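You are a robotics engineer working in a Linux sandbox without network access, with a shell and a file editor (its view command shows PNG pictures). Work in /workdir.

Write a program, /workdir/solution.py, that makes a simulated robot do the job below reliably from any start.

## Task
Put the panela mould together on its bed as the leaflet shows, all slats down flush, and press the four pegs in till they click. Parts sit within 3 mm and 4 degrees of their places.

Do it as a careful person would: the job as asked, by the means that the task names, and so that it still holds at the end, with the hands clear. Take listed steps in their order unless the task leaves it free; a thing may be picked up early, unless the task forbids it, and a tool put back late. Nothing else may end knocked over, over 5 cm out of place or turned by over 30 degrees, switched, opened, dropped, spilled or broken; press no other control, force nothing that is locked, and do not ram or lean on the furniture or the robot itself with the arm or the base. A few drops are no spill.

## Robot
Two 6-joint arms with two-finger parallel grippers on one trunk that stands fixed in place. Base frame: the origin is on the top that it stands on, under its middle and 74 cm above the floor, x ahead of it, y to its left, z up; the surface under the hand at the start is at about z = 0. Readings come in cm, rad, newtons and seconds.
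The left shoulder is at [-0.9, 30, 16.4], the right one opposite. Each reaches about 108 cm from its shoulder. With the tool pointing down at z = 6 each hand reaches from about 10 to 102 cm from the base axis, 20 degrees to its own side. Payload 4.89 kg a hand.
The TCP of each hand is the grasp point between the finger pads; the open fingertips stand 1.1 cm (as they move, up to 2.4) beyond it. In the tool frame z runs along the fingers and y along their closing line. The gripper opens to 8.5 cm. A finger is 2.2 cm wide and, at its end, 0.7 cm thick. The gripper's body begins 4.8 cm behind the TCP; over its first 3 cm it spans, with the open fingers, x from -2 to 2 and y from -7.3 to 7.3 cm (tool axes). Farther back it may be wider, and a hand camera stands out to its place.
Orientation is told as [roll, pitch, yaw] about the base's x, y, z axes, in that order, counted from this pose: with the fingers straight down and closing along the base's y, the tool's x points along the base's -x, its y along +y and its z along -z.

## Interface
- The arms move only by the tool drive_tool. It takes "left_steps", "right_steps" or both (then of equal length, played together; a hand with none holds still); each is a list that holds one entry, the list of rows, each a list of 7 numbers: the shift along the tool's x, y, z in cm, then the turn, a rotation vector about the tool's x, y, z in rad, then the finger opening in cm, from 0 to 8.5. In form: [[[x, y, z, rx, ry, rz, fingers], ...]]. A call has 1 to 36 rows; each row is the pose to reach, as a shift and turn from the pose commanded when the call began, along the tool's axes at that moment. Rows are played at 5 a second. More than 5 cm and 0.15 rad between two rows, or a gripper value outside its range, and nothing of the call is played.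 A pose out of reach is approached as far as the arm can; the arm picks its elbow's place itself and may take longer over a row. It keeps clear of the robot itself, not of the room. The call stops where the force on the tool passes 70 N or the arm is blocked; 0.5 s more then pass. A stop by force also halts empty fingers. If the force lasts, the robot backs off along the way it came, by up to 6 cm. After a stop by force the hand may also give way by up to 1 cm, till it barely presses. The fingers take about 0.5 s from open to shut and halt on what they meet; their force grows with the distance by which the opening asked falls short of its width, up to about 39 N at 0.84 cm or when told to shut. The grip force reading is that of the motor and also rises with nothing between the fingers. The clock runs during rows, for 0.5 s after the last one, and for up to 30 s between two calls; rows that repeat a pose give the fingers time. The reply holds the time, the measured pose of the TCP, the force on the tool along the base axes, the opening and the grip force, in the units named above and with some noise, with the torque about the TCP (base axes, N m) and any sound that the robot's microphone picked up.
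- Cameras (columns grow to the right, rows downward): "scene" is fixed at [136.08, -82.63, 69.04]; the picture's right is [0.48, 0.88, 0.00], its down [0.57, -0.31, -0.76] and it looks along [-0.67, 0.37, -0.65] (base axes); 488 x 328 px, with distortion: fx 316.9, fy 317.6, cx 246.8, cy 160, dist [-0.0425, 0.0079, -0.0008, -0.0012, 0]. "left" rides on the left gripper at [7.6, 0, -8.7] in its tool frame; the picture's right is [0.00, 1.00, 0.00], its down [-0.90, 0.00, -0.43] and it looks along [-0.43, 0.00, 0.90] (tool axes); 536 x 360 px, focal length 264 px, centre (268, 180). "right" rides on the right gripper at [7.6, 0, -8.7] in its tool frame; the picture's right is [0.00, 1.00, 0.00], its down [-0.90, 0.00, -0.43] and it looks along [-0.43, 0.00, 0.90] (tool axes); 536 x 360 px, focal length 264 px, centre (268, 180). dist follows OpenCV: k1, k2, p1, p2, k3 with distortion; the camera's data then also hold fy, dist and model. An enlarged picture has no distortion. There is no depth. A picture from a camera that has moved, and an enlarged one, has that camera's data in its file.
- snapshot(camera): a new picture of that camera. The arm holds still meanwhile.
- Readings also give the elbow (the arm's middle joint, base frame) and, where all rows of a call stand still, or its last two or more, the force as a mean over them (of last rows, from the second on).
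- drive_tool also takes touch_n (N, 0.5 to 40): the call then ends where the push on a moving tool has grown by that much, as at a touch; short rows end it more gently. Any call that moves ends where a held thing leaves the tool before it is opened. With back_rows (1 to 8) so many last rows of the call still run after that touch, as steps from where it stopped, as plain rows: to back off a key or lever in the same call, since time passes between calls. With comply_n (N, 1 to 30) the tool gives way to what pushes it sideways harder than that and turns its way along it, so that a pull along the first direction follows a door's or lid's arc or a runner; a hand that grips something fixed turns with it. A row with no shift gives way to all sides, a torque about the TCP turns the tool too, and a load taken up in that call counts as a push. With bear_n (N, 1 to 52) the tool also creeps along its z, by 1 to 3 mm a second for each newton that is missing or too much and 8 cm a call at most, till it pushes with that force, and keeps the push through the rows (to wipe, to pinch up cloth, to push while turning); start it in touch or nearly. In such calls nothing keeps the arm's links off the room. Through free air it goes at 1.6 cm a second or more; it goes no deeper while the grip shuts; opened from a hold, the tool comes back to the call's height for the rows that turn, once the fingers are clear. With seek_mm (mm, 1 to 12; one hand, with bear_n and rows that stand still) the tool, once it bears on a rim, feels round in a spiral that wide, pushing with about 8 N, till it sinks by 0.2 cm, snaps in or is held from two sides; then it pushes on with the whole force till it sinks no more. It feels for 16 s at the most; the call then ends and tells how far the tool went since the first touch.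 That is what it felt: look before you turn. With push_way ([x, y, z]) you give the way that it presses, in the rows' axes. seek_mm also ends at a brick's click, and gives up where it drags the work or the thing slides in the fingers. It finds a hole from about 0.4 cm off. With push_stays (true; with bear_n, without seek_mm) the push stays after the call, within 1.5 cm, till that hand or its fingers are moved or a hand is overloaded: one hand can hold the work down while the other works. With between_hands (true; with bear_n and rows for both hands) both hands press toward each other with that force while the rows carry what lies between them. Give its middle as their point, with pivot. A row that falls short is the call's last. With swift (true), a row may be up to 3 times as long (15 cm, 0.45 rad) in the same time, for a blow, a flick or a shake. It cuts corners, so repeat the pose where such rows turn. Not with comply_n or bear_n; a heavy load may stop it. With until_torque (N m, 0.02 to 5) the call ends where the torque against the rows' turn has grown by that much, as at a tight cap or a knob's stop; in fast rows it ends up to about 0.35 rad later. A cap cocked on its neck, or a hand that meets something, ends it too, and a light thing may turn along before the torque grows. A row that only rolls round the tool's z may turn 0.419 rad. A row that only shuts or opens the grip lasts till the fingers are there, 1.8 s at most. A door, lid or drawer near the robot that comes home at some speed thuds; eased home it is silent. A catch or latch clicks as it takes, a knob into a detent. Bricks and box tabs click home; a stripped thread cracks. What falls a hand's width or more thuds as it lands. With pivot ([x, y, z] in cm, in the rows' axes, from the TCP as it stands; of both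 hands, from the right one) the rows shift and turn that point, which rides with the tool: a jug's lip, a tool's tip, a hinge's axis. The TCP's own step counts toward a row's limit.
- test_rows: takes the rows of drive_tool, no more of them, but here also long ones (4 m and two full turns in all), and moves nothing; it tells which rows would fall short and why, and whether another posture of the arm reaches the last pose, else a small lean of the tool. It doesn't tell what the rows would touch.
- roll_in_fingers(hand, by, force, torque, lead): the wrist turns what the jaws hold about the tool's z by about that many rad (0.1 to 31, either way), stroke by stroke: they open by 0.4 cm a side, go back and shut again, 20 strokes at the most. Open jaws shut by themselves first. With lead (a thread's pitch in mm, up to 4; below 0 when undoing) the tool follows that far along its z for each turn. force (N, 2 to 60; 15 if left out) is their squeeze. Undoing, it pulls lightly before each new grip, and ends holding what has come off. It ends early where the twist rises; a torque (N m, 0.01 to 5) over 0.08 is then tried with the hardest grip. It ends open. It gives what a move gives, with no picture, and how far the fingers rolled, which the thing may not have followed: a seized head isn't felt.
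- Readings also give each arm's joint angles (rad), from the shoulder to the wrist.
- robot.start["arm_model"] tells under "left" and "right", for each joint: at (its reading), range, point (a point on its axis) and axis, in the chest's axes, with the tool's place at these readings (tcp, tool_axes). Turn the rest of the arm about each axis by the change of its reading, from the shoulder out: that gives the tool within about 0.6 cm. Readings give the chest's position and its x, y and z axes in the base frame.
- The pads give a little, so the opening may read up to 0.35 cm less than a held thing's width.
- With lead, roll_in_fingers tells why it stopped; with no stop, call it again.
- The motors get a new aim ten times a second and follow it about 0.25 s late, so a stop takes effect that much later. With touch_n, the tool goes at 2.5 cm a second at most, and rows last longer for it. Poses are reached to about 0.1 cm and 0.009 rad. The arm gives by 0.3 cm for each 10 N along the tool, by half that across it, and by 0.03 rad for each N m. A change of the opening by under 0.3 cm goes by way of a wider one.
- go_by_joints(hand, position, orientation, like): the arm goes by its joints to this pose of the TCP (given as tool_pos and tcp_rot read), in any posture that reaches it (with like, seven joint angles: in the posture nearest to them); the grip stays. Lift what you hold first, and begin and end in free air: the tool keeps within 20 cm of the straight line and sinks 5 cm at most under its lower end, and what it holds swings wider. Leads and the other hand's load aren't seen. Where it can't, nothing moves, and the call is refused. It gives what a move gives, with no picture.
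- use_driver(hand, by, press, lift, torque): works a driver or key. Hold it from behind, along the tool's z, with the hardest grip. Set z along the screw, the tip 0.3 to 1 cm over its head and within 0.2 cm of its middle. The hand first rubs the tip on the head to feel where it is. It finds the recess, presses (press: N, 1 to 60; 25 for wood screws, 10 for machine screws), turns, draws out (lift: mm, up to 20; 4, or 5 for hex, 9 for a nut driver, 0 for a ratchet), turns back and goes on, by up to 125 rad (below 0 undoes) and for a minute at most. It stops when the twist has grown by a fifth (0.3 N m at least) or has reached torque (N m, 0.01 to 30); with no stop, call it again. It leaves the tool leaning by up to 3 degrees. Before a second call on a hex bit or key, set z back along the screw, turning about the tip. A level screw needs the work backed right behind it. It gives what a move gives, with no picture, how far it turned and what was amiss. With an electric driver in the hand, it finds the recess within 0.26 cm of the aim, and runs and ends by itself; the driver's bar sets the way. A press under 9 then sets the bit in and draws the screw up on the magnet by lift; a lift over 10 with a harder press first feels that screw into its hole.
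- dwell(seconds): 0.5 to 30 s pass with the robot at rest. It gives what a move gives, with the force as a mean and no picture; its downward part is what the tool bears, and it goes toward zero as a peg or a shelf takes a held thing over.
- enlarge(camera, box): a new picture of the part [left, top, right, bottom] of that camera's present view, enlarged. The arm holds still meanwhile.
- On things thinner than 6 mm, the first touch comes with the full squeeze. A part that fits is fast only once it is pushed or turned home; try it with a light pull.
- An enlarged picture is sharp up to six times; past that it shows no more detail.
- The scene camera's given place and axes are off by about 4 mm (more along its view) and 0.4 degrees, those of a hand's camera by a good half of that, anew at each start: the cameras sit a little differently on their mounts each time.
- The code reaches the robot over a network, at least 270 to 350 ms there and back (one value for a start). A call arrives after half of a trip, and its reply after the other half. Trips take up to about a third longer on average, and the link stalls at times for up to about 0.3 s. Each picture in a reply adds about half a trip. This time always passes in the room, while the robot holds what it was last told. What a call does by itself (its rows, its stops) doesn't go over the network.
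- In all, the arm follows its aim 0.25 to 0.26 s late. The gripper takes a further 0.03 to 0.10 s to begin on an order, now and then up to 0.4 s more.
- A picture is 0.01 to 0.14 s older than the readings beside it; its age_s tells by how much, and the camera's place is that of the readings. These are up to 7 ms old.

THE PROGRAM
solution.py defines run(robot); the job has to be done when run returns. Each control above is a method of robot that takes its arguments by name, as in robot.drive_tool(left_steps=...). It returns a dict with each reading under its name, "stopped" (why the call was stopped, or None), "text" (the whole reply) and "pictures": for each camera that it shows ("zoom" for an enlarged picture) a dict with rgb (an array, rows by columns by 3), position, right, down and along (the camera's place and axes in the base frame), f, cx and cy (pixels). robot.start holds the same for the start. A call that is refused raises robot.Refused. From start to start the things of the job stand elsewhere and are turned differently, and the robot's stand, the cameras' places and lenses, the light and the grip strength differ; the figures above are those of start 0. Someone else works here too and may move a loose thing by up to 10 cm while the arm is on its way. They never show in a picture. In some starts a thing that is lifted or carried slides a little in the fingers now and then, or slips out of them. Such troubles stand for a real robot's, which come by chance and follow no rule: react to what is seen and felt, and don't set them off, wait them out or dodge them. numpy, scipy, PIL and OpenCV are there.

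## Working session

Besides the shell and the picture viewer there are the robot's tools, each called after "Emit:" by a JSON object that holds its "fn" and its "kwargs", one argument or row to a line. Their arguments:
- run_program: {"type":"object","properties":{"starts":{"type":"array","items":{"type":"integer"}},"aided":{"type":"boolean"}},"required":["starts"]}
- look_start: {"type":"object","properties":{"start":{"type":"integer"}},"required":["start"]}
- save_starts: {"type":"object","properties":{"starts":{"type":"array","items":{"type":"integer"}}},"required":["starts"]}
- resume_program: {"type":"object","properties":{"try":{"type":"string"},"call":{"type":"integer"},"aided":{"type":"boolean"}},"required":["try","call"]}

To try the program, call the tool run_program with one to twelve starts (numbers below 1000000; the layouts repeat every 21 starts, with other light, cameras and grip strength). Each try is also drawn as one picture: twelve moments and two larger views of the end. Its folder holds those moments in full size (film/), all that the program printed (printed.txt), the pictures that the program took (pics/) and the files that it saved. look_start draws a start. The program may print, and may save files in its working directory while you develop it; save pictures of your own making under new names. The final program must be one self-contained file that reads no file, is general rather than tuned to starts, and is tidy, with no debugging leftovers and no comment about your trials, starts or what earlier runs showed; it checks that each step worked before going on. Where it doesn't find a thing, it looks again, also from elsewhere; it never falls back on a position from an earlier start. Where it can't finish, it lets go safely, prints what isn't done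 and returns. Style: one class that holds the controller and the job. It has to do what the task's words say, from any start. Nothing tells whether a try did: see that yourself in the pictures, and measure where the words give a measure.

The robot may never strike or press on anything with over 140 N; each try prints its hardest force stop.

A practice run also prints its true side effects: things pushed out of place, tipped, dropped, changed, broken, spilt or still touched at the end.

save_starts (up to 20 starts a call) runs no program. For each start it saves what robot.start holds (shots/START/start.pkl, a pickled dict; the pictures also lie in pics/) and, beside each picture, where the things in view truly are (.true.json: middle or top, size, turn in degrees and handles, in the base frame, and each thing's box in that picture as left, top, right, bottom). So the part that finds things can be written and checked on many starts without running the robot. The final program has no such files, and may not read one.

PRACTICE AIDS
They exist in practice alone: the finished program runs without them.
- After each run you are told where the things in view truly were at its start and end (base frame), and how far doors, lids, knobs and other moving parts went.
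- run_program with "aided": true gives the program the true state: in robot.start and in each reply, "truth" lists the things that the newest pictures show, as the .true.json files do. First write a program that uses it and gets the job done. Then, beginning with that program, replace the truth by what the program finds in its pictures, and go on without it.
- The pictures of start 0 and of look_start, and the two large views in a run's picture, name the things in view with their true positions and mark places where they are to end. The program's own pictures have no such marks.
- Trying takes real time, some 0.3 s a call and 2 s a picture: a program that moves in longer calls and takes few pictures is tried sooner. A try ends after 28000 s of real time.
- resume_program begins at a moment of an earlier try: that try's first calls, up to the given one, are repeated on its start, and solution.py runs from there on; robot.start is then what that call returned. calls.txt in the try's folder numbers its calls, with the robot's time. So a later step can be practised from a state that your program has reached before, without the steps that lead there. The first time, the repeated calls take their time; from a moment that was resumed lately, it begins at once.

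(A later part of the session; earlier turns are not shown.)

```bash
cd /workdir && ls && wc -l src/*.py && cat src/a_geo.py src/b_shapes.py
```

```text
__pycache__
base.py
col.pkl
data
dbg.py
dev.py
dims.py
ex.py
exp1.py
gt.pkl
gt.py
kin.py
lg.sh
lt.py
mk.sh
mkr.py
mkx.sh
mont.py
o1.txt
o2.txt
pics
plan.py
pv.py
q1.py
q2.py
q3.py
q4.py
resume_.py
rp.py
runs
shots
sm.sh
solution.py
src
start0
t1.py
t10.py
t11.py
t12.py
t13.py
t2.py
t3.py
t4.py
t5.py
t6.py
t7.py
t8.py
t9.py
v
x1.py
xp.py
  145 src/a_geo.py
  209 src/b_shapes.py
  471 src/c_see.py
   72 src/d_arm.py
  375 src/e_plan.py
  625 src/f_job.py
 1897 total
"""Assemble the panela mould: long slats, cross slats, end beams, then the four pegs.

Lengths are in cm and angles in rad. A pose is a 4 x 4 matrix in the base frame. A slat's own
x runs along it and its z points up as it sits in the mould; a peg's origin is the middle of its
head and its z points from the tip to the head.
"""
from contextlib import suppress
from functools import cache, partial
from itertools import product
from types import SimpleNamespace as Record

import cv2
import numpy as np
from scipy.sparse.csgraph import dijkstra
from scipy.spatial.transform import Rotation

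# ---------------------------------------------------------------- poses

DEG = np.pi / 180
X, Y, Z = np.eye(3)
DOWN = np.diag([-1.0, 1.0, -1.0])  # the tool's axes at roll = pitch = yaw = 0
CORNERS = np.array(list(product((-1.0, 1.0), repeat=3)))


def dot(a, b):
    return np.einsum("...i,...i->...", a, b)


def norm(v):
    return np.sqrt(dot(v, v))


def unit(v):
    return v / np.maximum(norm(v), 1e-9)[..., None]


def turn(vector):
    """Rotation matrix of a rotation vector."""
    return cv2.Rodrigues(np.asarray(vector, float))[0]


def turn_of(matrix):
    return Rotation.from_matrix(matrix[:3, :3]).as_rotvec()


def turn_onto(a, b):
    """The least rotation that takes the direction a to b."""
    axis = np.cross(a, b)
    return turn(unit(axis) * np.arctan2(norm(axis), a @ b))


def pose(place=(0, 0, 0), axes=None):
    matrix = np.eye(4)
    matrix[:3, 3] = place
    if axes is not None:
        matrix[:3, :3] = axes
    return matrix


def stacked(places, axes):
    """Many poses at once."""
    matrices = np.tile(np.eye(4), (len(places), 1, 1))
    matrices[:, :3, 3], matrices[:, :3, :3] = places, axes
    return matrices


def inverse(matrix):
    return pose(-matrix[:3, :3].T @ matrix[:3, 3], matrix[:3, :3].T)


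def carry(matrix, points):
    return np.asarray(points) @ matrix[:3, :3].T + matrix[:3, 3]


def shifted(matrix, by):
    return pose(by) @ matrix


def heading(vector):
    return np.arctan2(vector[1], vector[0])


def wrap(angle):
    return (angle + np.pi) % (2 * np.pi) - np.pi


def spaced(low, high, step):
    """Evenly spaced numbers from low to high, at most step apart."""
    return np.linspace(low, high, int(np.ceil((high - low) / step - 1e-9)) + 1)


# ---------------------------------------------------------------- solids
# A solid is a set of boxes: (their poses, their half sizes).

NOTHING = np.empty((0, 4, 4)), np.empty((0, 3))


def box(xs, ys, zs, frame=np.eye(4)):
    low, high = np.sort([xs, ys, zs], axis=1).T
    return (frame @ pose((low + high) / 2))[None], ((high - low) / 2)[None]


def joined(solids):
    return tuple(np.concatenate(column) for column in zip(NOTHING, *solids))


def moved(matrix, solid):
    return matrix @ solid[0], solid[1]


def within(solid, points):
    """The points in each box's own frame: boxes x points x 3."""
    return (points[None] - solid[0][:, None, :3, 3]) @ solid[0][:, :3, :3]


def box_distances(solid, points):
    """Signed distances: boxes x points."""
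    x, y, z = np.moveaxis(np.abs(within(solid, points)) - solid[1][:, None], 2, 0)
    outside = np.sqrt(np.maximum(x, 0) ** 2 + np.maximum(y, 0) ** 2 + np.maximum(z, 0) ** 2)
    return outside + np.minimum(np.maximum(np.maximum(x, y), z), 0)


def distance(solid, points):
    return box_distances(solid, points).min(axis=0, initial=99.0)


def hidden(solid, points, eye, shrink):
    """Which points the solid hides from the eye."""
    if not len(solid[1]) or not len(points):
        return np.zeros(len(points), bool)
    start = within(solid, points)
    way = within(solid, eye[None]) - start + 1e-9
    half = np.maximum(solid[1][:, None] - shrink, 0.01)
    a, b = (-half - start) / way, (half - start) / way
    enter, leave = np.minimum(a, b).max(axis=2), np.maximum(a, b).min(axis=2)
    return ((enter < leave) & (leave > 0) & (enter < 1)).any(axis=0)


def skin(solid, step):
    """Points on the faces of the boxes."""
    points = []
    for frame, half in zip(*solid):
        grid = np.array(list(product(*[spaced(-h, h, step) for h in half])))
        points.append(carry(frame, grid[(np.abs(grid) > half - 1e-6).any(axis=1)]))
    return np.concatenate(points)


# ---------------------------------------------------------------- the things of the job
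# An outline is an array of edge samples: place, direction and the normals of the two faces.

SLAT_HEIGHT = 3.6
PLAY = 0.15  # a notch is this much wider than what it takes
BEVEL = 0.2
BED_TOP = 3.1
LONG_AT = (-6.2, 0.0, 6.2)  # across the bed
CROSS_AT = (-3.5, 3.5)  # along the bed
BEAM_AT = (-11.0, 11.0)
HOLE_AT = (-9.1, 9.1)  # along a beam
HOLE_RADIUS = 0.55
HEAD_RADIUS, HEAD_HALF, SHAFT_RADIUS, PEG_TIP = 1.0, 1.0, 0.48, 6.0
BOARD_TOP = 1.0
RACK_AT, RACK_HALF, RACK_TOP = 8.6, 1.75, 4.6
RACK_HOLES = (-10.5, -3.5, 3.5, 10.5)


def edge(a, b, first, second, step):
    count = max(1, round(norm(b - a) / step))
    share = (np.arange(count)[:, None] + 0.5) / count
    rest = np.broadcast_to([unit(b - a), first, second], (count, 3, 3))
    return np.concatenate([(a + share * (b - a))[:, None], rest], axis=1)


def prism(profile, ys, frame=np.eye(4), step=0.4):
    """Outline of an anticlockwise (x, z) profile drawn out along y."""
    corners = np.array([(x, 0.0, z) for x, z in profile])
    onward = np.roll(corners, -1, axis=0)
    normals = unit(np.cross(Y, onward - corners))
    edges = []
    for i, (a, b) in enumerate(zip(corners, onward)):
        edges.append(edge(a + ys[0] * Y, a + ys[1] * Y, normals[i - 1], normals[i], step))
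        if norm(b - a) > 2 * BEVEL:
            edges += [edge(a + y * Y, b + y * Y, normals[i], side, step) for y, side in zip(ys, (-Y, Y))]
    outline = np.concatenate(edges) @ frame[:3, :3].T
    outline[:, 0] += frame[:3, 3]
    return outline


def block(xs, ys, zs, frame=np.eye(4), step=0.4):
    return prism([(xs[0], zs[0]), (xs[1], zs[0]), (xs[1], zs[1]), (xs[0], zs[1])], ys, frame, step)


def ring(centre, radius, normal=Z, count=12):
    angles = np.arange(count) * 2 * np.pi / count
    out = np.stack([np.cos(angles), np.sin(angles), 0 * angles], axis=1)
    face = np.broadcast_to(normal, out.shape)
    return np.stack([centre + radius * out, np.cross(Z, out), face, face], axis=1)


def shape(outline, solid, patches, corners, half, middle=(0, 0, 0.5)):
    """patches: for each colour, points that have it, with their normals. corners: where edges
    along x begin. The samples are shuffled, so that the first few are spread over the whole thing."""
    shuffle = np.random.default_rng(0).permutation
    return Record(outline=shuffle(outline), solid=solid, patches={key: shuffle(some) for key, some in patches.items()},
                  corners=np.array(corners), half=half, middle=np.array(middle), skin=skin(solid, 0.7))


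def slat_shape(colour, length, thickness, notches, notches_up, holes=()):
    x, y, z = length / 2, thickness / 2, SLAT_HEIGHT / 2
    frame = np.eye(4) if notches_up else pose(axes=turn(np.pi * X))
    profile, stops = [(-x, -z), (x, -z), (x, z)], [x]
    for middle, takes in sorted(notches, reverse=True):
        a, b = middle + (takes + PLAY) / 2, middle - (takes + PLAY) / 2
        profile += [(a + BEVEL, z), (a, z - BEVEL), (a, 0), (b, 0), (b, z - BEVEL), (b - BEVEL, z)]
        stops += [a, b]
    teeth = list(zip(stops[::2], stops[1::2] + [-x]))
    outline = [prism(profile + [(-x, z)], (-y, y), frame)]
    outline += [ring((at, 0, side * z), HOLE_RADIUS, side * Z) for at in holes for side in (-1, 1)]
    solid = joined([box((-x, x), (-y, y), (-z, 0), frame)] + [box(t, (-y, y), (0, z), frame) for t in teeth])
    patches = []
    for at in spaced(0.7 - x, x - 0.7, 1.2):
        for side in (1, -1) if any(b + 0.4 < at < a - 0.4 for a, b in teeth) else (-1,):
            patches += [[(at, way * y, side * z / 2), way * Y] for way in (-1, 1)]
            if all(abs(at - hole) > 0.9 for hole in holes):
                patches.append([(at, 0, side * z), side * Z])
    half, patches = np.array([x, y, z]), np.array(patches) @ frame[:3, :3].T
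    corners = [(-x, side, -z) for side in (-y, y)] + [(b - BEVEL * (b == -x) + BEVEL, side, z)
                                                      for _, b in teeth for side in (-y, y)]
    return shape(np.concatenate(outline), solid, {colour: patches}, carry(frame, corners), half, frame[:3, 2] * -0.5)


def flat_patches(xs, ys, z, frame=np.eye(4)):
    return np.array([[carry(frame, (x, y, z)), frame[:3, 2]] for x in xs for y in ys])


def bed_shape():
    x, y, top = 15.48, 11.2, 4.35
    outline = [block((-x, x), (-y, y), (0, BED_TOP), step=0.7)]
    solid = [box((-x, x), (-y, y), (0, BED_TOP))]
    outline += [ring((a, b, BED_TOP), HOLE_RADIUS, count=20) for a in BEAM_AT for b in HOLE_AT]
    for end in (0, np.pi):
        frame = pose(axes=turn(end * Z))
        bar = [(14.08, BED_TOP), (x, BED_TOP), (x, top), (14.4, top), (14.08, top - 0.3)]
        outline.append(prism(bar, (-8.5, 8.5), frame, 0.6))
        solid.append(box((14.08, x), (-8.5, 8.5), (BED_TOP, top), frame))
        frame = frame @ pose(axes=turn(-np.pi / 2 * Z))
        for a, b in ((-8.5, -6.875), (-5.525, -0.675), (0.675, 5.525), (6.875, 8.5)):
            tooth = [(a, BED_TOP), (b, BED_TOP), (b, top - 0.3), (b - 0.3, top), (a + 0.3, top), (a, top - 0.3)]
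            outline.append(prism(tooth, (12.47, 14.08), frame, 0.5))
            solid.append(box((a, b), (12.47, 14.08), (BED_TOP, top), frame))
    patches = flat_patches((-14, -7, 0, 7, 14), (-10, 10), BED_TOP)
    corners = list(product([-x], (-y, y), [BED_TOP]))
    return shape(np.concatenate(outline), joined(solid), {"grey": patches}, corners, np.array([x, y, top]))


def board_shape(rack):
    """A board that slats are laid out on; one of the two carries the rack for the pegs."""
    x, y = 15.0, 13.0
    outline, solid = [block((-x, x), (-y, y), (0, BOARD_TOP), step=0.8)], [box((-x, x), (-y, y), (0, BOARD_TOP))]
    around = [flat_patches((-16.5, 16.5), (-9, -3, 3, 9), 0), flat_patches((-9, -3, 3, 9), (-14.5, 14.5), 0)]
    patches = {"grey": flat_patches((-14, -7, 0, 7, 14), (-12, -4, 4, 12), BOARD_TOP), "pale": np.concatenate(around)}
    corners = list(product([-x], (-y, y), [BOARD_TOP]))
    if rack:
        sizes = (-13, 13), (RACK_AT - RACK_HALF, RACK_AT + RACK_HALF), (BOARD_TOP, RACK_TOP)
        outline += [block(*sizes, step=0.6)] + [ring((at, RACK_AT, RACK_TOP), HOLE_RADIUS) for at in RACK_HOLES]
        solid.append(box(*sizes))
        patches = {"pale": flat_patches((-12, -7, 0, 7, 12), (RACK_AT - 1, RACK_AT + 1), RACK_TOP)}
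        corners = list(product([-13], sizes[1], [RACK_TOP]))
    return shape(np.concatenate(outline), joined(solid), patches, corners, np.array([x, y, RACK_TOP]))


def leaflet_shape():
    """A sheet that leans back from its lower edge, on a foot."""
    x, length, depth = 21.0, 30.0, 19.3
    sheet = pose((0, 0, 0.1), turn(62 * DEG * X))
    outline = block((-x, x), (0, length), (-0.2, 0), sheet, 1.0)
    steps = [box((-x, x), (0.53 * h, depth), (0, h)) for h in (4.0, 10.0, 16.0)]
    solid = joined([box((-x, x), (0, length), (-0.3, 0), sheet), box((-x, x), (0, depth), (0, 0.3))] + steps)
    patches = flat_patches((-20, -10, 0, 10, 20), (1, 13.5, 25.5), 0, sheet)
    corners = carry(sheet, list(product([-x], (0, length), [0])))
    return shape(outline, solid, {"white": patches}, corners, np.array([x, depth, length]))


def peg_shape():
    """A turned part, of whose edges only those on its silhouette show."""
    profile = np.array([(0, 0, -PEG_TIP), (0.25, 0, -PEG_TIP), (SHAFT_RADIUS, 0, 0.8 - PEG_TIP),
                        (SHAFT_RADIUS, 0, -HEAD_HALF), (HEAD_RADIUS, 0, -HEAD_HALF),
                        (HEAD_RADIUS, 0, HEAD_HALF - BEVEL), (HEAD_RADIUS - BEVEL, 0, HEAD_HALF), (0, 0, HEAD_HALF)])
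    normals = unit(np.cross(Y, np.diff(profile, axis=0)))
    half_facet = turn(7.5 * DEG * Z)
    facet = [edge(profile[i], profile[i + 1], half_facet @ normals[i], half_facet.T @ normals[i], 0.2)
             for i in (1, 2, 4)]
    facet += [np.array([[profile[i], Y, normals[i - 1], normals[i]]]) for i in (1, 4, 5, 6)]
    outline = np.concatenate([np.concatenate(facet) @ turn(angle * Z) for angle in np.arange(0, 360, 15) * DEG])
    sizes = (HEAD_RADIUS, (-HEAD_HALF, HEAD_HALF)), (SHAFT_RADIUS, (-PEG_TIP, -HEAD_HALF))
    solid = joined([box((-0.9 * r, 0.9 * r), (-0.52 * r, 0.52 * r), zs, pose(axes=turn(angle * DEG * Z)))
                    for r, zs in sizes for angle in (0, 60, 120)])
    inside = [*(CORNERS * 0.55), *(spaced(-5.4, -1.5, 0.6)[:, None] * Z)]
    return shape(outline, solid, {"black": np.array([[point, 0 * Z] for point in inside])}, [],
                 np.array([HEAD_RADIUS, HEAD_RADIUS, PEG_TIP]), (0, 0, -2.5))


LONG_NOTCHES = [(at, 1.2) for at in CROSS_AT] + [(at, 2.2) for at in BEAM_AT]
CROSS_NOTCHES = [(at, 1.2) for at in LONG_AT]
SHAPES = {
    "bed": bed_shape(),
    "rack": board_shape(True),
    "board": board_shape(False),
    "leaflet": leaflet_shape(),
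    "long slat": slat_shape("pale", 28.0, 1.2, LONG_NOTCHES, True),
    "cross slat": slat_shape("red", 17.0, 1.2, CROSS_NOTCHES, False),
    "end beam": slat_shape("red", 21.0, 2.2, CROSS_NOTCHES, False, HOLE_AT),
    "peg": peg_shape(),
}
PARTS = {"long slat": 3, "cross slat": 2, "end beam": 2, "peg": 4}  # in the leaflet's order
FIXTURES = ("bed", "rack", "board", "leaflet")


def solid_of(things):
    return joined([moved(thing.pose, SHAPES[thing.kind].solid) for thing in things])


# ---------------------------------------------------------------- the hand

CAMERA = pose((7.6, 0, -8.7), np.array([Y, unit(np.array([-0.9029, 0, -0.4298])),
                                        unit(np.array([-0.4298, 0, 0.9029]))]).T)
WIDEST = 8.5


def fingertip(opening):
    """How far the fingertips stand beyond the TCP."""
    return -3.37 + np.sqrt(5.77 ** 2 - (opening / 2 - 0.6) ** 2)


def link(a, b, half_x, radius):
    """A box along the line between two (y, z) points of the tool frame."""
    a, b = np.array([0, *a]), np.array([0, *b])
    way = unit(b - a)
    frame = pose(a, np.array([X, way, np.cross(X, way)]).T)
    return box((-half_x, half_x), (-radius, norm(b - a) + radius), (-radius, radius), frame)


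def fingers(opening):
    y, tip = opening / 2, fingertip(opening)
    knee = (5.6 + 0.11 * opening, -6.2 - 0.28 * opening)
    finger = joined([box((-1.1, 1.1), (y, y + 0.7), (tip - 3.75, tip)),
                     box((-0.75, 0.75), (y + 0.7, y + 1.35), (tip - 4, tip - 0.6)),
                     link((y + 0.7, tip - 4.45), (y + 2.6, tip - 5.05), 1.4, 0.55),
                     link((y + 2.6, tip - 5.05), knee, 1.5, 0.6),
                     link((y + 0.7, tip - 4.5), (1.3, -7.7), 1.95, 0.6)])
    return joined([finger, moved(pose(axes=turn(np.pi * Z)), finger), box((-1.6, 1.6), (-2.6, 2.6), (-8, -4.8))])


BODY = joined([box((-2, 2), (-4.3, 4.3), (-10, -6.5)), box((-5.6, -3), (-1.8, 1.8), (-12, -8.3)),
               box((-1.6, 1.6), (-1.5, 1.5), (-2.8, 0.1), CAMERA), box((3.5, 7), (-0.6, 0.6), (-12.8, -10.3))])
```

```bash
cd /workdir && cat src/c_see.py
```

```text
# ---------------------------------------------------------------- pictures

GAMMA = 2.2
CHANNELS = np.array([(1 / 3, 1 / 3, 1 / 3), (0.9, -1.3, 0), (0, 1.2, -1.8)])  # edges of brightness and of hue
# Tints (brightness, red over green, green over blue, all as logarithms) counted from the bench's.
TINTS = {
    "pale": [(0.05, -0.02, -0.02), (-0.3, 0.04, 0.06), (-0.75, 0.11, 0.19)],
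    "red": [(-0.24, 0.16, -0.22), (-0.48, 0.26, -0.14), (-0.9, 0.34, -0.04), (-1.45, 0.5, 0.09)],
    "grey": [(-0.12, -0.08, -0.19), (-0.4, 0.0, -0.15), (-0.7, 0.0, -0.17), (-0.95, 0.05, -0.15),
             (-0.45, -0.06, -0.26)],
    "white": [(0.16, -0.2, -0.3)],
    "black": [(-0.7, -0.16, -0.31), (-1.15, -0.07, -0.24), (-1.4, 0.03, -0.08), (-1.5, 0.09, 0.08)],
}
TINT_SPREAD = np.array([0.3, 0.05, 0.06], np.float32)
BEARINGS = 8  # directions that edges are sorted into


def new_camera():
    """mount corrects the pose that a camera gives; tints is a sample of what it has seen."""
    return Record(mount=np.eye(4), tints=np.empty((0, 3), np.float32))


def make_view(picture, camera, opening=None):
    """Prepare a picture for measuring. With opening, the camera's own fingers are masked."""
    rgb, f = picture["rgb"], picture["f"]
    centre = np.array([picture["cx"], picture["cy"]]) - 0.5
    if np.any(picture.get("dist", 0)):
        lens = np.array([[f, 0, centre[0]], [0, picture.get("fy", f), centre[1]], [0, 0, 1]])
        plain = np.array([[f, 0, centre[0]], [0, f, centre[1]], [0, 0, 1]])
        rgb = cv2.undistort(rgb, lens, np.array(picture["dist"], float), None, plain)
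    axes = Rotation.from_matrix(np.array([picture["right"], picture["down"], picture["along"]]).T).as_matrix()
    given = pose(picture["position"], axes)
    view = Record(camera=camera, given=given, pose=given @ camera.mount, f=f, centre=centre, rgb=rgb,
                  size=np.array(rgb.shape[1::-1]), clear=np.ones(rgb.shape[:2], np.uint8),
                  blocked=NOTHING, colours=None, edges=None,
                  per_cm=f * max(-axes[2, 2], 0.4) / max(given[2, 3] - 4, 8))
    light = cv2.GaussianBlur((rgb.astype(np.float32) / 128) ** GAMMA * 128, (0, 0), 0.7)
    light = cv2.transform(light, CHANNELS)
    dx, dy = (cv2.Scharr(light, cv2.CV_32F, *order) / 32 for order in ((1, 0), (0, 1)))
    view.slopes = np.dstack([dot(dx, dx), dot(dx, dy), dot(dy, dy), GAMMA * (cv2.blur(light[..., 0], (7, 7)) + 3.5)])
    if opening is not None:
        for frame, half in zip(*moved(given @ inverse(CAMERA), fingers(opening))):
            corners = project(view, carry(frame, CORNERS * (half + 0.12)))
            cv2.fillConvexPoly(view.clear, cv2.convexHull(np.clip(corners, -9e3, 9e3).astype(np.int32)), 0)
    if len(camera.tints) < 30000:
        camera.tints = np.concatenate([camera.tints, tints_of(rgb)[::8, ::8].reshape(-1, 3)])
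    return view


def tints_of(rgb):
    red, green, blue = cv2.split(np.log(cv2.GaussianBlur(rgb.astype(np.float32), (0, 0), 0.8) + 4))
    return np.dstack([(red + green + blue) / 3, red - green, green - blue])


def colour_map(view, colour):
    """How likely each pixel is to be of that colour. The bench is the yellowest thing about."""
    if view.colours is None:
        yellow = view.camera.tints @ (1, 0, 3)
        bench = np.median(view.camera.tints[yellow > np.percentile(yellow, 84)], axis=0)
        tints = (tints_of(view.rgb) - bench) / TINT_SPREAD
        likeness = {name: np.exp(-np.min([cv2.transform((tints - np.float32(tint) / TINT_SPREAD) ** 2, np.ones((1, 3)))
                                          for tint in some], axis=0) / 3) for name, some in TINTS.items()}
        total = sum(likeness.values()) + 0.01
        view.colours = {name: like / total for name, like in likeness.items()}
    return view.colours[colour]


def edge_clearness(slopes, a, b, faint):
    """From 0 to 1, how plain an edge there is across the direction (a, b); and its slope."""
    xx, xy, yy, level = np.moveaxis(slopes, -1, 0)
    energy = np.maximum(a * a * xx + 2 * a * b * xy + b * b * yy, 0)
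    contrast = np.maximum(energy - 3 * (xx + yy - energy), 0) / np.maximum(level, 7) ** 2
    return contrast / (contrast + faint ** 2), np.sqrt(energy)


def edge_maps(view):
    """For each direction, how near each pixel is to an edge that runs that way."""
    if view.edges is None:
        angles = np.arange(BEARINGS, dtype=np.float32) * np.float32(np.pi / BEARINGS)
        maps = [edge_clearness(view.slopes, -np.sin(angle), np.cos(angle), 0.05)[0] for angle in angles]
        reach = max(1, round(0.13 * view.per_cm))
        view.edges = np.array([cv2.GaussianBlur(cv2.dilate(one, np.ones((2 * reach + 1,) * 2)), (0, 0), reach)
                               for one in maps])
    return view.edges


def project(view, points):
    local = (points - view.pose[:3, 3]) @ view.pose[:3, :3]
    return view.f * local[..., :2] / np.maximum(local[..., 2:], 1e-3) + view.centre


def bearings_of(view, points, directions):
    """Which of the edge maps goes with each of the edges through these points."""
    way = project(view, points + 0.1 * directions) - project(view, points)
    return np.rint(np.arctan2(way[:, 1], way[:, 0]) * BEARINGS / np.pi).astype(int) % BEARINGS


def rays(view, pixels):
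    local = np.concatenate([(pixels - view.centre) / view.f, np.ones_like(pixels[..., :1])], axis=-1)
    return local @ view.pose[:3, :3].T


def at_height(view, pixels, heights):
    """Where the pixels' rays are at these heights."""
    ways, eye = rays(view, pixels), view.pose[:3, 3]
    return eye + ways * ((heights - eye[2]) / np.minimum(ways[..., 2], -1e-3))[..., None]


def in_sight(view, pixels):
    """Which pixels the view shows, and their rows and columns."""
    inside = ((pixels > 3) & (pixels < view.size - 4)).all(axis=-1)
    columns, rows = np.moveaxis(np.rint(pixels * inside[..., None]).astype(int), -1, 0)
    return inside & (view.clear[rows, columns] > 0), rows, columns


def facing(kind, outline, eyes):
    """Which samples of an outline are turned toward each of the eyes (in the thing's frame)."""
    first, second = (eyes @ outline[:, i].T - dot(outline[:, 0], outline[:, i]) for i in (2, 3))
    if kind == "peg":
        return (first > 0) != (second > 0)
    return np.maximum(first, second) > 0.05 * norm(eyes)[:, None]


def turned_to(patches, eyes):
    """Which patches are turned toward each of the eyes; one with no normal always is."""
    return unit(eyes) @ patches[:, 1].T >= 0.25 * norm(patches[:, 1])


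def in_view(view, points, others):
    """Which points the view shows, past the robot's hands and the other things."""
    seen = in_sight(view, project(view, points))[0]
    seen[seen] = ~hidden(joined([others, view.blocked]), points[seen], view.pose[:3, 3], 0.02)
    return seen


def seen_edges(view, kind, place, others):
    """The samples of a thing's outline that the view should show: places and directions."""
    eye, outline = carry(inverse(place), view.pose[:3, 3]), SHAPES[kind].outline
    outline = outline[facing(kind, outline, eye[None])[0]]
    outline = outline[norm(np.cross(outline[:, 1], unit(eye - outline[:, 0]))) > 0.3]
    outline = outline[in_view(view, carry(place, outline[:, 0]), others)]
    return outline[~hidden(SHAPES[kind].solid, outline[:, 0], eye, 0.11 if kind == "peg" else 0.16), :2]


def match_edges(view, place, samples, reach):
    """Search up to reach across each sample for the picture's edge. Returns the samples' places,
    the pixels they move per cm, the offsets found in pixels, a weight for each and the reach in pixels."""
    points = carry(place, samples[:, 0])
    reach = float(np.clip(round(reach * view.f / norm(points - view.pose[:3, 3]).mean()), 1.5, 20))
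    pixels = project(view, points)
    along = unit(project(view, points + 0.02 * samples[:, 1] @ place[:3, :3].T) - pixels)
    across = along[:, ::-1] * (1, -1)
    steps = np.arange(-reach - 1, reach + 1.1, 0.5)
    grid = (pixels[:, None] + steps[:, None] * across[:, None]).astype(np.float32)
    slopes = cv2.remap(view.slopes, grid, None, cv2.INTER_CUBIC)
    clearness, slope = edge_clearness(slopes, across[:, :1], across[:, 1:], 0.025)
    clearness = clearness[:, 1:-1] * (slope[:, 1:-1] >= slope[:, :-2]) * (slope[:, 1:-1] > slope[:, 2:])
    best = (clearness * np.exp(-0.7 * (steps[1:-1] / reach) ** 2)).argmax(axis=1)
    row = np.arange(len(best))
    before, top, after = (slope[row, best + k] for k in range(3))
    offset = steps[best + 1] + np.clip(0.25 * (after - before) / np.maximum(2 * top - before - after, 1e-6), -0.3, 0.3)
    local = (points - view.pose[:3, 3]) @ view.pose[:3, :3]
    inward = -dot(across, local[:, :2])[:, None] / local[:, 2:]
    gain = view.f / local[:, 2:] * np.hstack([across, inward]) @ view.pose[:3, :3].T
    return points, gain, offset, clearness[row, best] / (1 + (offset / (0.45 * reach)) ** 2) ** 2, reach


# ---------------------------------------------------------------- fitting shapes to pictures

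FLAT = np.array([3, 3, 1e-3, 1e-4, 1e-4, 0.3])  # how far a fit may move what stands on the bench
FIXED = FLAT * 1e-4
LOOSE = np.array([1.5, 1.5, 1.5, 0.25, 0.25, 0.25])


def nudged(place, change):
    return pose(place[:3, 3] + change[:3], turn(change[3:]) @ place[:3, :3])


def change_between(first, second):
    return np.concatenate([second[:3, 3] - first[:3, 3], turn_of(second @ inverse(first))])


def fit(kind, place, views, others, reaches=(0.8, 0.5, 0.25, 0.1), spread=None):
    """Move a thing's pose till its outline lies on the edges in the views.

    spread (6 numbers, or their covariance) tells how far it is likely to be from where it starts."""
    spread = (FLAT if kind in FIXTURES else LOOSE) if spread is None else spread
    prior = np.diag(spread ** -2.0) if spread.ndim == 1 else np.linalg.inv(spread)
    first = place
    for reach in reaches:
        samples = [(view, seen_edges(view, kind, place, others)) for view in views]
        for _ in range(2):
            normal, pull = prior.copy(), -prior @ change_between(first, place)
            for view, seen in samples:
                if len(seen) > 3:
                    points, gain, offset, weight, span = match_edges(view, place, seen, reach)
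                    rows = np.hstack([gain, np.cross(points - place[:3, 3], gain)])
                    normal += rows.T @ (rows * weight[:, None]) / span ** 2
                    pull += rows.T @ (offset * weight) / span ** 2
            place = nudged(place, np.linalg.solve(normal, pull))
    return place


def lengthwise(kind, samples):
    return np.abs(samples[:, 1, 2 if kind == "peg" else 0]) > 0.9


def agreement(kind, place, views, others):
    """How well the views bear out a thing at this pose, from 0 to 1.
    Its long edges, its other edges and its colour all have to be there."""
    patches = SHAPES[kind].patches
    sums, counts = np.zeros((2, 2 + len(patches)))
    for view in views:
        seen = seen_edges(view, kind, place, others)
        if len(seen) > 3:
            weights, along = match_edges(view, place, seen, 0.35 if kind in PARTS else 0.6)[3], lengthwise(kind, seen)
            values = [weights[along], weights[~along]]
            for colour, some in patches.items():
                points = carry(place, some[turned_to(some, carry(inverse(place), view.pose[:3, 3])[None])[0], 0])
                _, rows, columns = in_sight(view, project(view, points[in_view(view, points, others)]))
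                values.append(colour_map(view, colour)[rows, columns])
            sums, counts = sums + [some.sum() for some in values], counts + [len(some) for some in values]
    return np.sqrt(((sums + 0.5) / (counts + 1)).prod())


def remount(camera, views, change):
    camera.mount = nudged(camera.mount, change)
    for view in views:
        view.pose = view.given @ view.camera.mount


def aim_roughly(camera, things, views):
    """Turn a camera on its mount to where the outlines of the things meet the most edges."""
    turns = np.array(list(product(spaced(-0.026, 0.026, 0.001), repeat=2)))
    scores = np.zeros(len(turns))
    for thing, view in product(things, views):
        seen = seen_edges(view, thing.kind, thing.pose, solid_of(t for t in things if t is not thing))[:150]
        points = carry(thing.pose, seen[:, 0])
        bearings = bearings_of(view, points, seen[:, 1] @ thing.pose[:3, :3].T)
        inside, rows, columns = in_sight(view, project(view, points) + view.f * turns[:, None, ::-1] * (-1, 1))
        scores += (edge_maps(view)[bearings, rows, columns] * inside).sum(axis=1)
    remount(camera, views, np.array([0, 0, 0, *turns[scores.argmax()], 0]))


def calibrate(camera, things, views, spread, reaches):
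    """Fit how a camera sits on its mount, along with the poses of things that several views show."""
    count = 6 * len(things)
    prior = np.concatenate([spread] * len(things) + [[0.3, 0.3, 0.6], [0.007] * 3]) ** -2.0
    for reach in np.repeat(reaches, 2):
        normal, pull = np.diag(prior), np.zeros(count + 6)
        pull[count:] = -prior[count:] * change_between(np.eye(4), camera.mount)
        for (i, thing), view in product(enumerate(things), views):
            seen = seen_edges(view, thing.kind, thing.pose, solid_of(t for t in things if t is not thing))
            if len(seen) > 3:
                points, gain, offset, weight, span = match_edges(view, thing.pose, seen, reach)
                rows = np.zeros((len(seen), count + 6))
                rows[:, 6 * i:6 * i + 6] = np.hstack([gain, np.cross(points - thing.pose[:3, 3], gain)])
                rows[:, count:count + 3] = -gain @ view.given[:3, :3]
                rows[:, count + 3:] = -np.cross(points - view.pose[:3, 3], gain) @ view.given[:3, :3]
                normal += rows.T @ (rows * weight[:, None]) / span ** 2
                pull += rows.T @ (offset * weight) / span ** 2
        change = np.linalg.solve(normal, pull)
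        for i, thing in enumerate(things):
            thing.pose = nudged(thing.pose, change[6 * i:6 * i + 6])
        remount(camera, views, change[count:])


def shown(kind, place, view, others):
    """The share of a thing that is in a view."""
    return in_view(view, carry(place, SHAPES[kind].outline[:150, 0]), others).mean()


def best_fit(kind, starts, views, others, spread=None):
    """The best of the fits from several poses; the first is slightly preferred."""
    places = [fit(kind, start, views, others, spread=spread) for start in starts]
    scores = np.array([agreement(kind, place, views, others) for place in places])
    best = np.argmax(scores + 0.02 * (np.arange(len(scores)) == 0))
    return places[best], scores[best]


def fit_in_fingers(kind, tool, grip, views, others):
    """The pose of a held part, which may have slid and turned between the pads, and its agreement."""
    pads = tool @ pose((0, 0, 1.2))
    expected, far = tool @ inverse(grip), 1.5 if kind == "peg" else 6
    slides = np.array(list(product(spaced(-far, far, 0.3), spaced(-1.5, 1.5, 0.3), spaced(-0.5, 0.5, 0.035))))
    poses = pads @ stacked(slides[:, :1] * X + slides[:, 1:2] * Z, Rotation.from_rotvec(slides[:, 2:] * Y).as_matrix())
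    poses = poses @ inverse(pads) @ expected
    scores = rough_agreement(kind, poses, views, NOTHING, 12, 30) / (1 + norm(slides / (4, 2, 0.6)) ** 2)
    starts = [expected]
    for _ in range(4):
        starts.append(poses[scores.argmax()])
        scores[norm((slides - slides[scores.argmax()]) / (0.7, 0.7, 0.08)) < 1] = 0
    axes, lever = pads[:3, :3], expected[:3, 3] - pads[:3, 3]
    effect = np.block([[axes, np.cross(axes.T, lever).T], [np.zeros((3, 3)), axes]])
    across = 0.03 if kind == "peg" else 0.008
    return best_fit(kind, starts, views, others, effect * np.array([0.6, 0.06, 0.5, across, 0.1, across]) ** 2 @ effect.T)


# ---------------------------------------------------------------- finding things

FAINT, PLAIN, SURE = 0.28, 0.4, 0.5  # the agreement with which a thing counts as likely, seen and beyond doubt


def on_bench(points):
    return (np.abs(norm(points[:, :2] - SHOULDER[:2]) - 68) < 47) & (points[:, 0] > 12)


def straight_edges(view, colour):
    """The ends of the straight edges that have this colour on one side, each once from either end."""
    grey = np.sqrt(view.rgb.mean(axis=2) * 255).astype(np.uint8)
    found = cv2.createLineSegmentDetector().detect(grey)[0]
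    ends = np.zeros((0, 2, 2)) if found is None else found.reshape(-1, 2, 2).astype(float)
    seen, rows, columns = in_sight(view, ends.mean(axis=1))
    beside = cv2.dilate(colour_map(view, colour), np.ones((7, 7)))[rows, columns] > 0.5
    ends = ends[seen & beside & (norm(ends[:, 0] - ends[:, 1]) > 15)]
    return np.concatenate([ends, ends[:, ::-1]])


def guess_by_edges(kind, view, anyhow):
    """Poses that put a corner of the thing at the end of a straight edge. With anyhow, a slat
    may also lean or lie on top of others."""
    form = SHAPES[kind]
    ends = straight_edges(view, next(iter(form.patches)))
    if kind in FIXTURES:
        rests = [(np.eye(3), 0.0)]
    else:
        supports = (0, 1, 2.2, 3.2, 4.4, 5.5, 6.7) if anyhow else (0, BOARD_TOP)
        rolls = [turn(angle * DEG * X) for angle in range(0, 181, 45 if anyhow else 90)]
        slopes = [turn(angle * DEG * Y) for angle in ((-18, -9, 0, 9, 18) if anyhow else (0,))]
        turns = [slope @ roll for slope, roll in product(slopes, rolls)]
        rests = [(axes, support + form.half @ np.abs(axes[2])) for axes, support in product(turns, supports)]
    for (axes, height), corner, end in product(rests, form.corners, (1, -1)):
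        near, far = axes @ (corner * (end, 1, 1)), axes @ (end * form.half[0], *corner[1:])
        if kind in PARTS and height + max(near[2], far[2]) > 12:
            continue
        start = at_height(view, ends[:, 0], height + near[2])
        share = norm(at_height(view, ends[:, 1], height + near[2]) - start) / norm(far - near)
        onward = at_height(view, ends[:, 1], height + near[2] + np.minimum(share, 1) * (far - near)[2]) - start
        yaws = np.arctan2(onward[:, 1], onward[:, 0]) - heading(far - near)
        yield stacked(start, Rotation.from_rotvec(yaws[:, None] * Z).as_matrix())[share < 1.2] @ pose(-near, axes)


def guess_by_blobs(views, others):
    """Poses that put a peg's head where the views show a black spot."""
    blacks, heads = [], []
    for view in views:
        black = cv2.GaussianBlur(colour_map(view, "black") * view.clear, (0, 0), 0.45 * view.per_cm)
        blacks.append(black - 0.7 * cv2.morphologyEx(black, cv2.MORPH_OPEN, np.ones((int(3 * view.per_cm),) * 2)))
    for view, black in zip(views, blacks):
        pixels = np.argwhere((black >= 0.9 * cv2.dilate(black, np.ones((9, 9))))[::4, ::4] & (black[::4, ::4] > 0.4))
        spots = at_height(view, 4.0 * pixels[:, None, ::-1], spaced(1, 10, 0.5)).reshape(-1, 3)
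        heads.append(spots[on_bench(spots)])
    heads = np.concatenate(heads)
    heads = heads[np.unique(np.floor(heads / 0.5) @ (1, 1e3, 1e6), return_index=True)[1]]
    heads = heads[distance(others, heads) > 0.6]
    votes = np.zeros(len(heads))
    for view, black in zip(views, blacks):
        _, rows, columns = in_sight(view, project(view, heads))
        votes += in_view(view, heads, others) * (black[rows, columns] - 0.35)
    heads = heads[np.argsort(-votes)][:np.sum(votes > 0)]
    turns = np.array([turn(bearing * Z) @ turn(slant * Y) for slant in np.arange(0, 121, 10) * DEG
                      for bearing in spaced(0, 2 * np.pi, 0.16 / max(np.sin(slant), 0.01))[1:]])
    for _ in range(300):
        if len(heads):
            fitting = turns[heads[0, 2] - PEG_TIP * turns[:, 2, 2] > -0.4]
            yield stacked(np.tile(heads[0], (len(fitting), 1)), fitting)
            heads = heads[norm(heads - heads[0]) > 0.8]


def rough_agreement(kind, poses, views, others, patches, edges):
    """Like agreement, for many poses at once, from only so many samples of colour and of each sort of edge."""
    form, along = SHAPES[kind], lengthwise(kind, SHAPES[kind].outline)
    edges *= 8 if kind == "peg" else 1  # few of a peg's samples are on its silhouette at a time
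    sets = [(colour, some[:patches]) for colour, some in form.patches.items()]
    sets += [(None, form.outline[which][:edges]) for which in (along, ~along) if edges]
    sums, counts = np.zeros((2, len(sets), len(poses)))
    for view in views:
        near = np.flatnonzero((np.abs(project(view, poses[:, :3, 3]) - view.centre) < 0.75 * view.size).all(axis=1))
        near = near[~hidden(others, poses[near, :3, 3], view.pose[:3, 3], 0.3)]
        axes, places = poses[near, :3, :3], poses[near, :3, 3]
        eyes = np.einsum("ni,nij->nj", view.pose[:3, 3] - places, axes)
        for row, (colour, samples) in enumerate(sets):
            i, j = np.nonzero(turned_to(samples, eyes) if colour else facing(kind, samples, eyes))
            points = places[i] + np.einsum("nij,nj->ni", axes[i], samples[j, 0])
            seen, rows, columns = in_sight(view, project(view, points))
            if colour:
                values = colour_map(view, colour)[rows, columns]
            else:
                bearings = bearings_of(view, points, np.einsum("nij,nj->ni", axes[i], samples[j, 1]))
                values = edge_maps(view)[bearings, rows, columns]
            sums[row] += np.bincount(near[i], values * seen, len(poses))
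            counts[row] += np.bincount(near[i], seen, len(poses))
    return ((sums + 0.2) / (counts + 0.2 * patches + 1)).prod(axis=0)


def overlaps(kind, place, solid, by):
    return distance(solid, carry(place, SHAPES[kind].skin)).min() < -by


def middle_of(kind, poses):
    return poses[..., :3, 3] + poses[..., :3, :3] @ SHAPES[kind].middle


def level_axis(kind, place):
    """A part's long axis as it is seen from above."""
    return place[:3, 2 if kind == "peg" else 0] * (1, 1, 0)


def supported(kind, place, solid):
    """Whether a part has something to rest on at both sides of its middle."""
    points = carry(place, SHAPES[kind].skin)
    points = points[(distance(solid, points) < 0.45) | (points[:, 2] < BOARD_TOP + 0.45)]
    along = (points - middle_of(kind, place)) @ level_axis(kind, place)
    return along.min(initial=9) < 0.8 and along.max(initial=-9) > -0.8


def best_of(kind, poses, views, others, patches, edges, keep):
    """The poses that agree best, the best first, with no more than some dozens in one spot."""
    scores = [rough_agreement(kind, batch, views, others, patches, edges)
              for batch in np.array_split(poses, len(poses) // 4000 + 1)]
    poses = poses[np.argsort(-np.concatenate(scores))]
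    spots = np.floor(middle_of(kind, poses)[:, :2] / 2) @ (1, 1000)
    order = np.argsort(spots, kind="stable")
    rank = np.empty(len(poses), int)
    rank[order] = np.arange(len(poses)) - np.searchsorted(spots[order], spots[order])
    return poses[rank < max(keep // 40, 25)][:keep]


def likely_poses(kind, views, others, anyhow):
    """Guesses at a thing's pose where nothing else is known to be, the best first."""
    guesses = [np.empty((0, 4, 4))]
    if kind == "peg":
        poses = np.concatenate(guesses + list(guess_by_blobs(views, others)))
        guesses.append(best_of(kind, poses, views, NOTHING, 10, 0, 12000))
    else:
        for view in views:
            poses = np.concatenate(list(guess_by_edges(kind, view, anyhow)))
            poses = best_of(kind, poses[on_bench(poses[:, :3, 3])], [view], NOTHING, 14, 0, len(poses) // 3)
            guesses.append(best_of(kind, poses, [view], NOTHING, 14, 16, len(poses) // 3))
    poses = best_of(kind, np.concatenate(guesses), views, NOTHING, 20, 20, 3000)
    return best_of(kind, poses[distance(others, middle_of(kind, poses)) > -0.2], views, others, 40, 80, 1000)


def find(kind, count, views, known, anyhow=False):
    """Up to count things of a kind that the views show, besides the known ones."""
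    poses, found = likely_poses(kind, views, solid_of(known), anyhow), []
    for _ in range(count + 4):
        if not len(poses) or sum(thing.score > SURE for thing in found) >= count:
            break
        others, middles = solid_of(known + found), middle_of(kind, poses)
        near = norm(middles - middles[0]) < (2.5 if kind == "peg" else 5)
        rivals, fits = poses[near], []
        while len(rivals) and len(fits) < 6:
            place = fit(kind, rivals[0], views, others)
            free = distance(others, middle_of(kind, place)[None])[0] > -0.2 and not overlaps(kind, place, others, 0.35)
            score = free * agreement(kind, place, views, others) * (1 if supported(kind, place, others) else 0.65)
            fits.append(Record(kind=kind, pose=place, score=score))
            rivals = rivals[~alike(kind, rivals, rivals[0]) & ~alike(kind, rivals, place)]
        best = max(fits, key=lambda thing: thing.score)
        if best.score > (PLAIN if kind in PARTS else 0.3):
            found.append(best)
            poses = poses[distance(solid_of([best]), middles) > 1]
        else:
            poses = poses[~near]
    return sorted(found, key=lambda thing: -thing.score)[:count]


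def alike(kind, poses, place):
    return (poses[:, :3, 2] @ place[:3, 2] > 0.96) & (norm(middle_of(kind, poses) - middle_of(kind, place)) < 0.8)
```

```bash
cd /workdir && cat src/d_arm.py
```

```text
# ---------------------------------------------------------------- the arms
# The figures are those of the right arm; the left one is its mirror image.

SHOULDER = np.array([6.0, -42.0, 16.4])
UPPER_ARM, FOREARM, UPPER_ARM_SIDE, WRIST_SIDE, WRIST_DROP, HAND_LENGTH = 42.5, 39.2, 13.8, 13.4, 10.0, 24.2
JOINT_RANGES = np.array([(-2.9, 2.9), (-1.6, 1.9), (0.3, 2.8), (-1.05, 4.65), (0.35, 2.8), (-2.95, 2.95)])
MIRROR = {"right": np.array([1, 1, 1]), "left": np.array([1, -1, 1])}
LINK_RADII = (5.2, 6.3, 4.9, 4.9, 4.9, 4.5)  # from the upper arm to the hand, with some to spare
LINK_SPHERES = (12, 4, 14, 6, 5, 5)  # how many spheres stand for each link


def arm_at(hand, tools):
    """For each pose of the tool: the joint angles, and the two ends of each of the arm's links."""
    x, y, z, place = np.moveaxis(tools[:, :3] * MIRROR[hand][:, None], 2, 0)
    wrist = place - HAND_LENGTH * z - SHOULDER
    pan = np.arctan2(wrist[:, 1], wrist[:, 0]) - np.arcsin(WRIST_SIDE / np.maximum(norm(wrist[:, :2]), WRIST_SIDE))
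    ahead = np.stack([np.cos(pan), np.sin(pan), 0 * pan], axis=1)
    side = np.cross(Z, ahead)
    drop = unit(np.cross(z, side))
    out, up = dot(wrist - WRIST_DROP * drop, ahead), (wrist - WRIST_DROP * drop)[:, 2]
    bend = np.arccos(np.clip((out ** 2 + up ** 2 - UPPER_ARM ** 2 - FOREARM ** 2) / (2 * UPPER_ARM * FOREARM), -1, 1))
    lift = np.arctan2(out, up) - np.arctan2(FOREARM * np.sin(bend), UPPER_ARM + FOREARM * np.cos(bend))
    nod = wrap(lift + bend + np.pi / 2 - np.arctan2(dot(drop, ahead), drop[:, 2]) - 1.8) + 1.8
    roll = np.arctan2(MIRROR[hand][1] * dot(drop, y), -dot(drop, x))
    joints = np.stack([pan, lift, bend, nod, np.arccos(np.clip(dot(z, side), -1, 1)), roll], axis=1)
    elbow = UPPER_ARM * (np.sin(lift)[:, None] * ahead + np.cos(lift)[:, None] * Z)
    knuckle = wrist - WRIST_DROP * drop
    outer = UPPER_ARM_SIDE * side
    links = [(outer + elbow / 3, outer + elbow), (outer + elbow, elbow + 2 * side),
             (elbow, knuckle - WRIST_SIDE * side), (knuckle - (WRIST_SIDE + 1.5) * side, knuckle),
             (knuckle - 2 * drop, wrist), (wrist - 2 * z, wrist + 10.5 * z)]
    return joints, (np.array(links) + SHOULDER) * MIRROR[hand]


def arm_solid(hand, tool):
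    links = arm_at(hand, tool[None])[1][:, :, 0]
    return joined([box((-r, r), (-r, r), (-r, norm(b - a) + r), pose(a, turn_onto(Z, unit(b - a))))
                   for (a, b), r in zip(links, 0.9 * np.array(LINK_RADII))])


def within_range(joints):
    return ((joints > JOINT_RANGES[:, 0]) & (joints < JOINT_RANGES[:, 1])).all(axis=-1)


def stance(hand, tool):
    """A pose as place, lean and yaw, with the yaw counted on as far as the wrist is wound."""
    lean = turn_of(turn_onto(-Z, tool[:3, 2]))
    yaw = heading((turn(-lean) @ tool[:3, :3] @ DOWN)[:, 0])
    joints = arm_at(hand, tool[None])[0][0]
    wound = MIRROR[hand][1] * (joints[0] - joints[5])
    return np.array([*tool[:3, 3], *lean[:2], wound + wrap(yaw - wound)])


def path_through(hand, tools, step=3.5):
    """Poses along straight lines through the given ones, close enough together to be rows."""
    keys = [stance(hand, tool) for tool in tools]
    stances = []
    for a, b in zip(keys, keys[1:]):
        rows = max(norm(b[:3] - a[:3]) / step, (norm(b[3:5] - a[3:5]) + abs(b[5] - a[5])) / 0.135)
        stances += list(np.linspace(a, b, int(rows) + 2)[1:])
    stances = np.array(stances)
    turns = Rotation.from_rotvec(stances[:, 3:] * (1, 1, 0)) * Rotation.from_rotvec(stances[:, 3:] * Z)
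    return stacked(stances[:, :3], turns.as_matrix() @ DOWN)


def looking_at(target, away, bearing, dip):
    """The tool's pose that has its camera look at target from that far away."""
    along = np.array([np.cos(bearing) * np.cos(dip), np.sin(bearing) * np.cos(dip), -np.sin(dip)])
    right = np.array([-np.sin(bearing), np.cos(bearing), 0])
    return pose(target - away * along, np.array([right, np.cross(along, right), along]).T) @ inverse(CAMERA)
```

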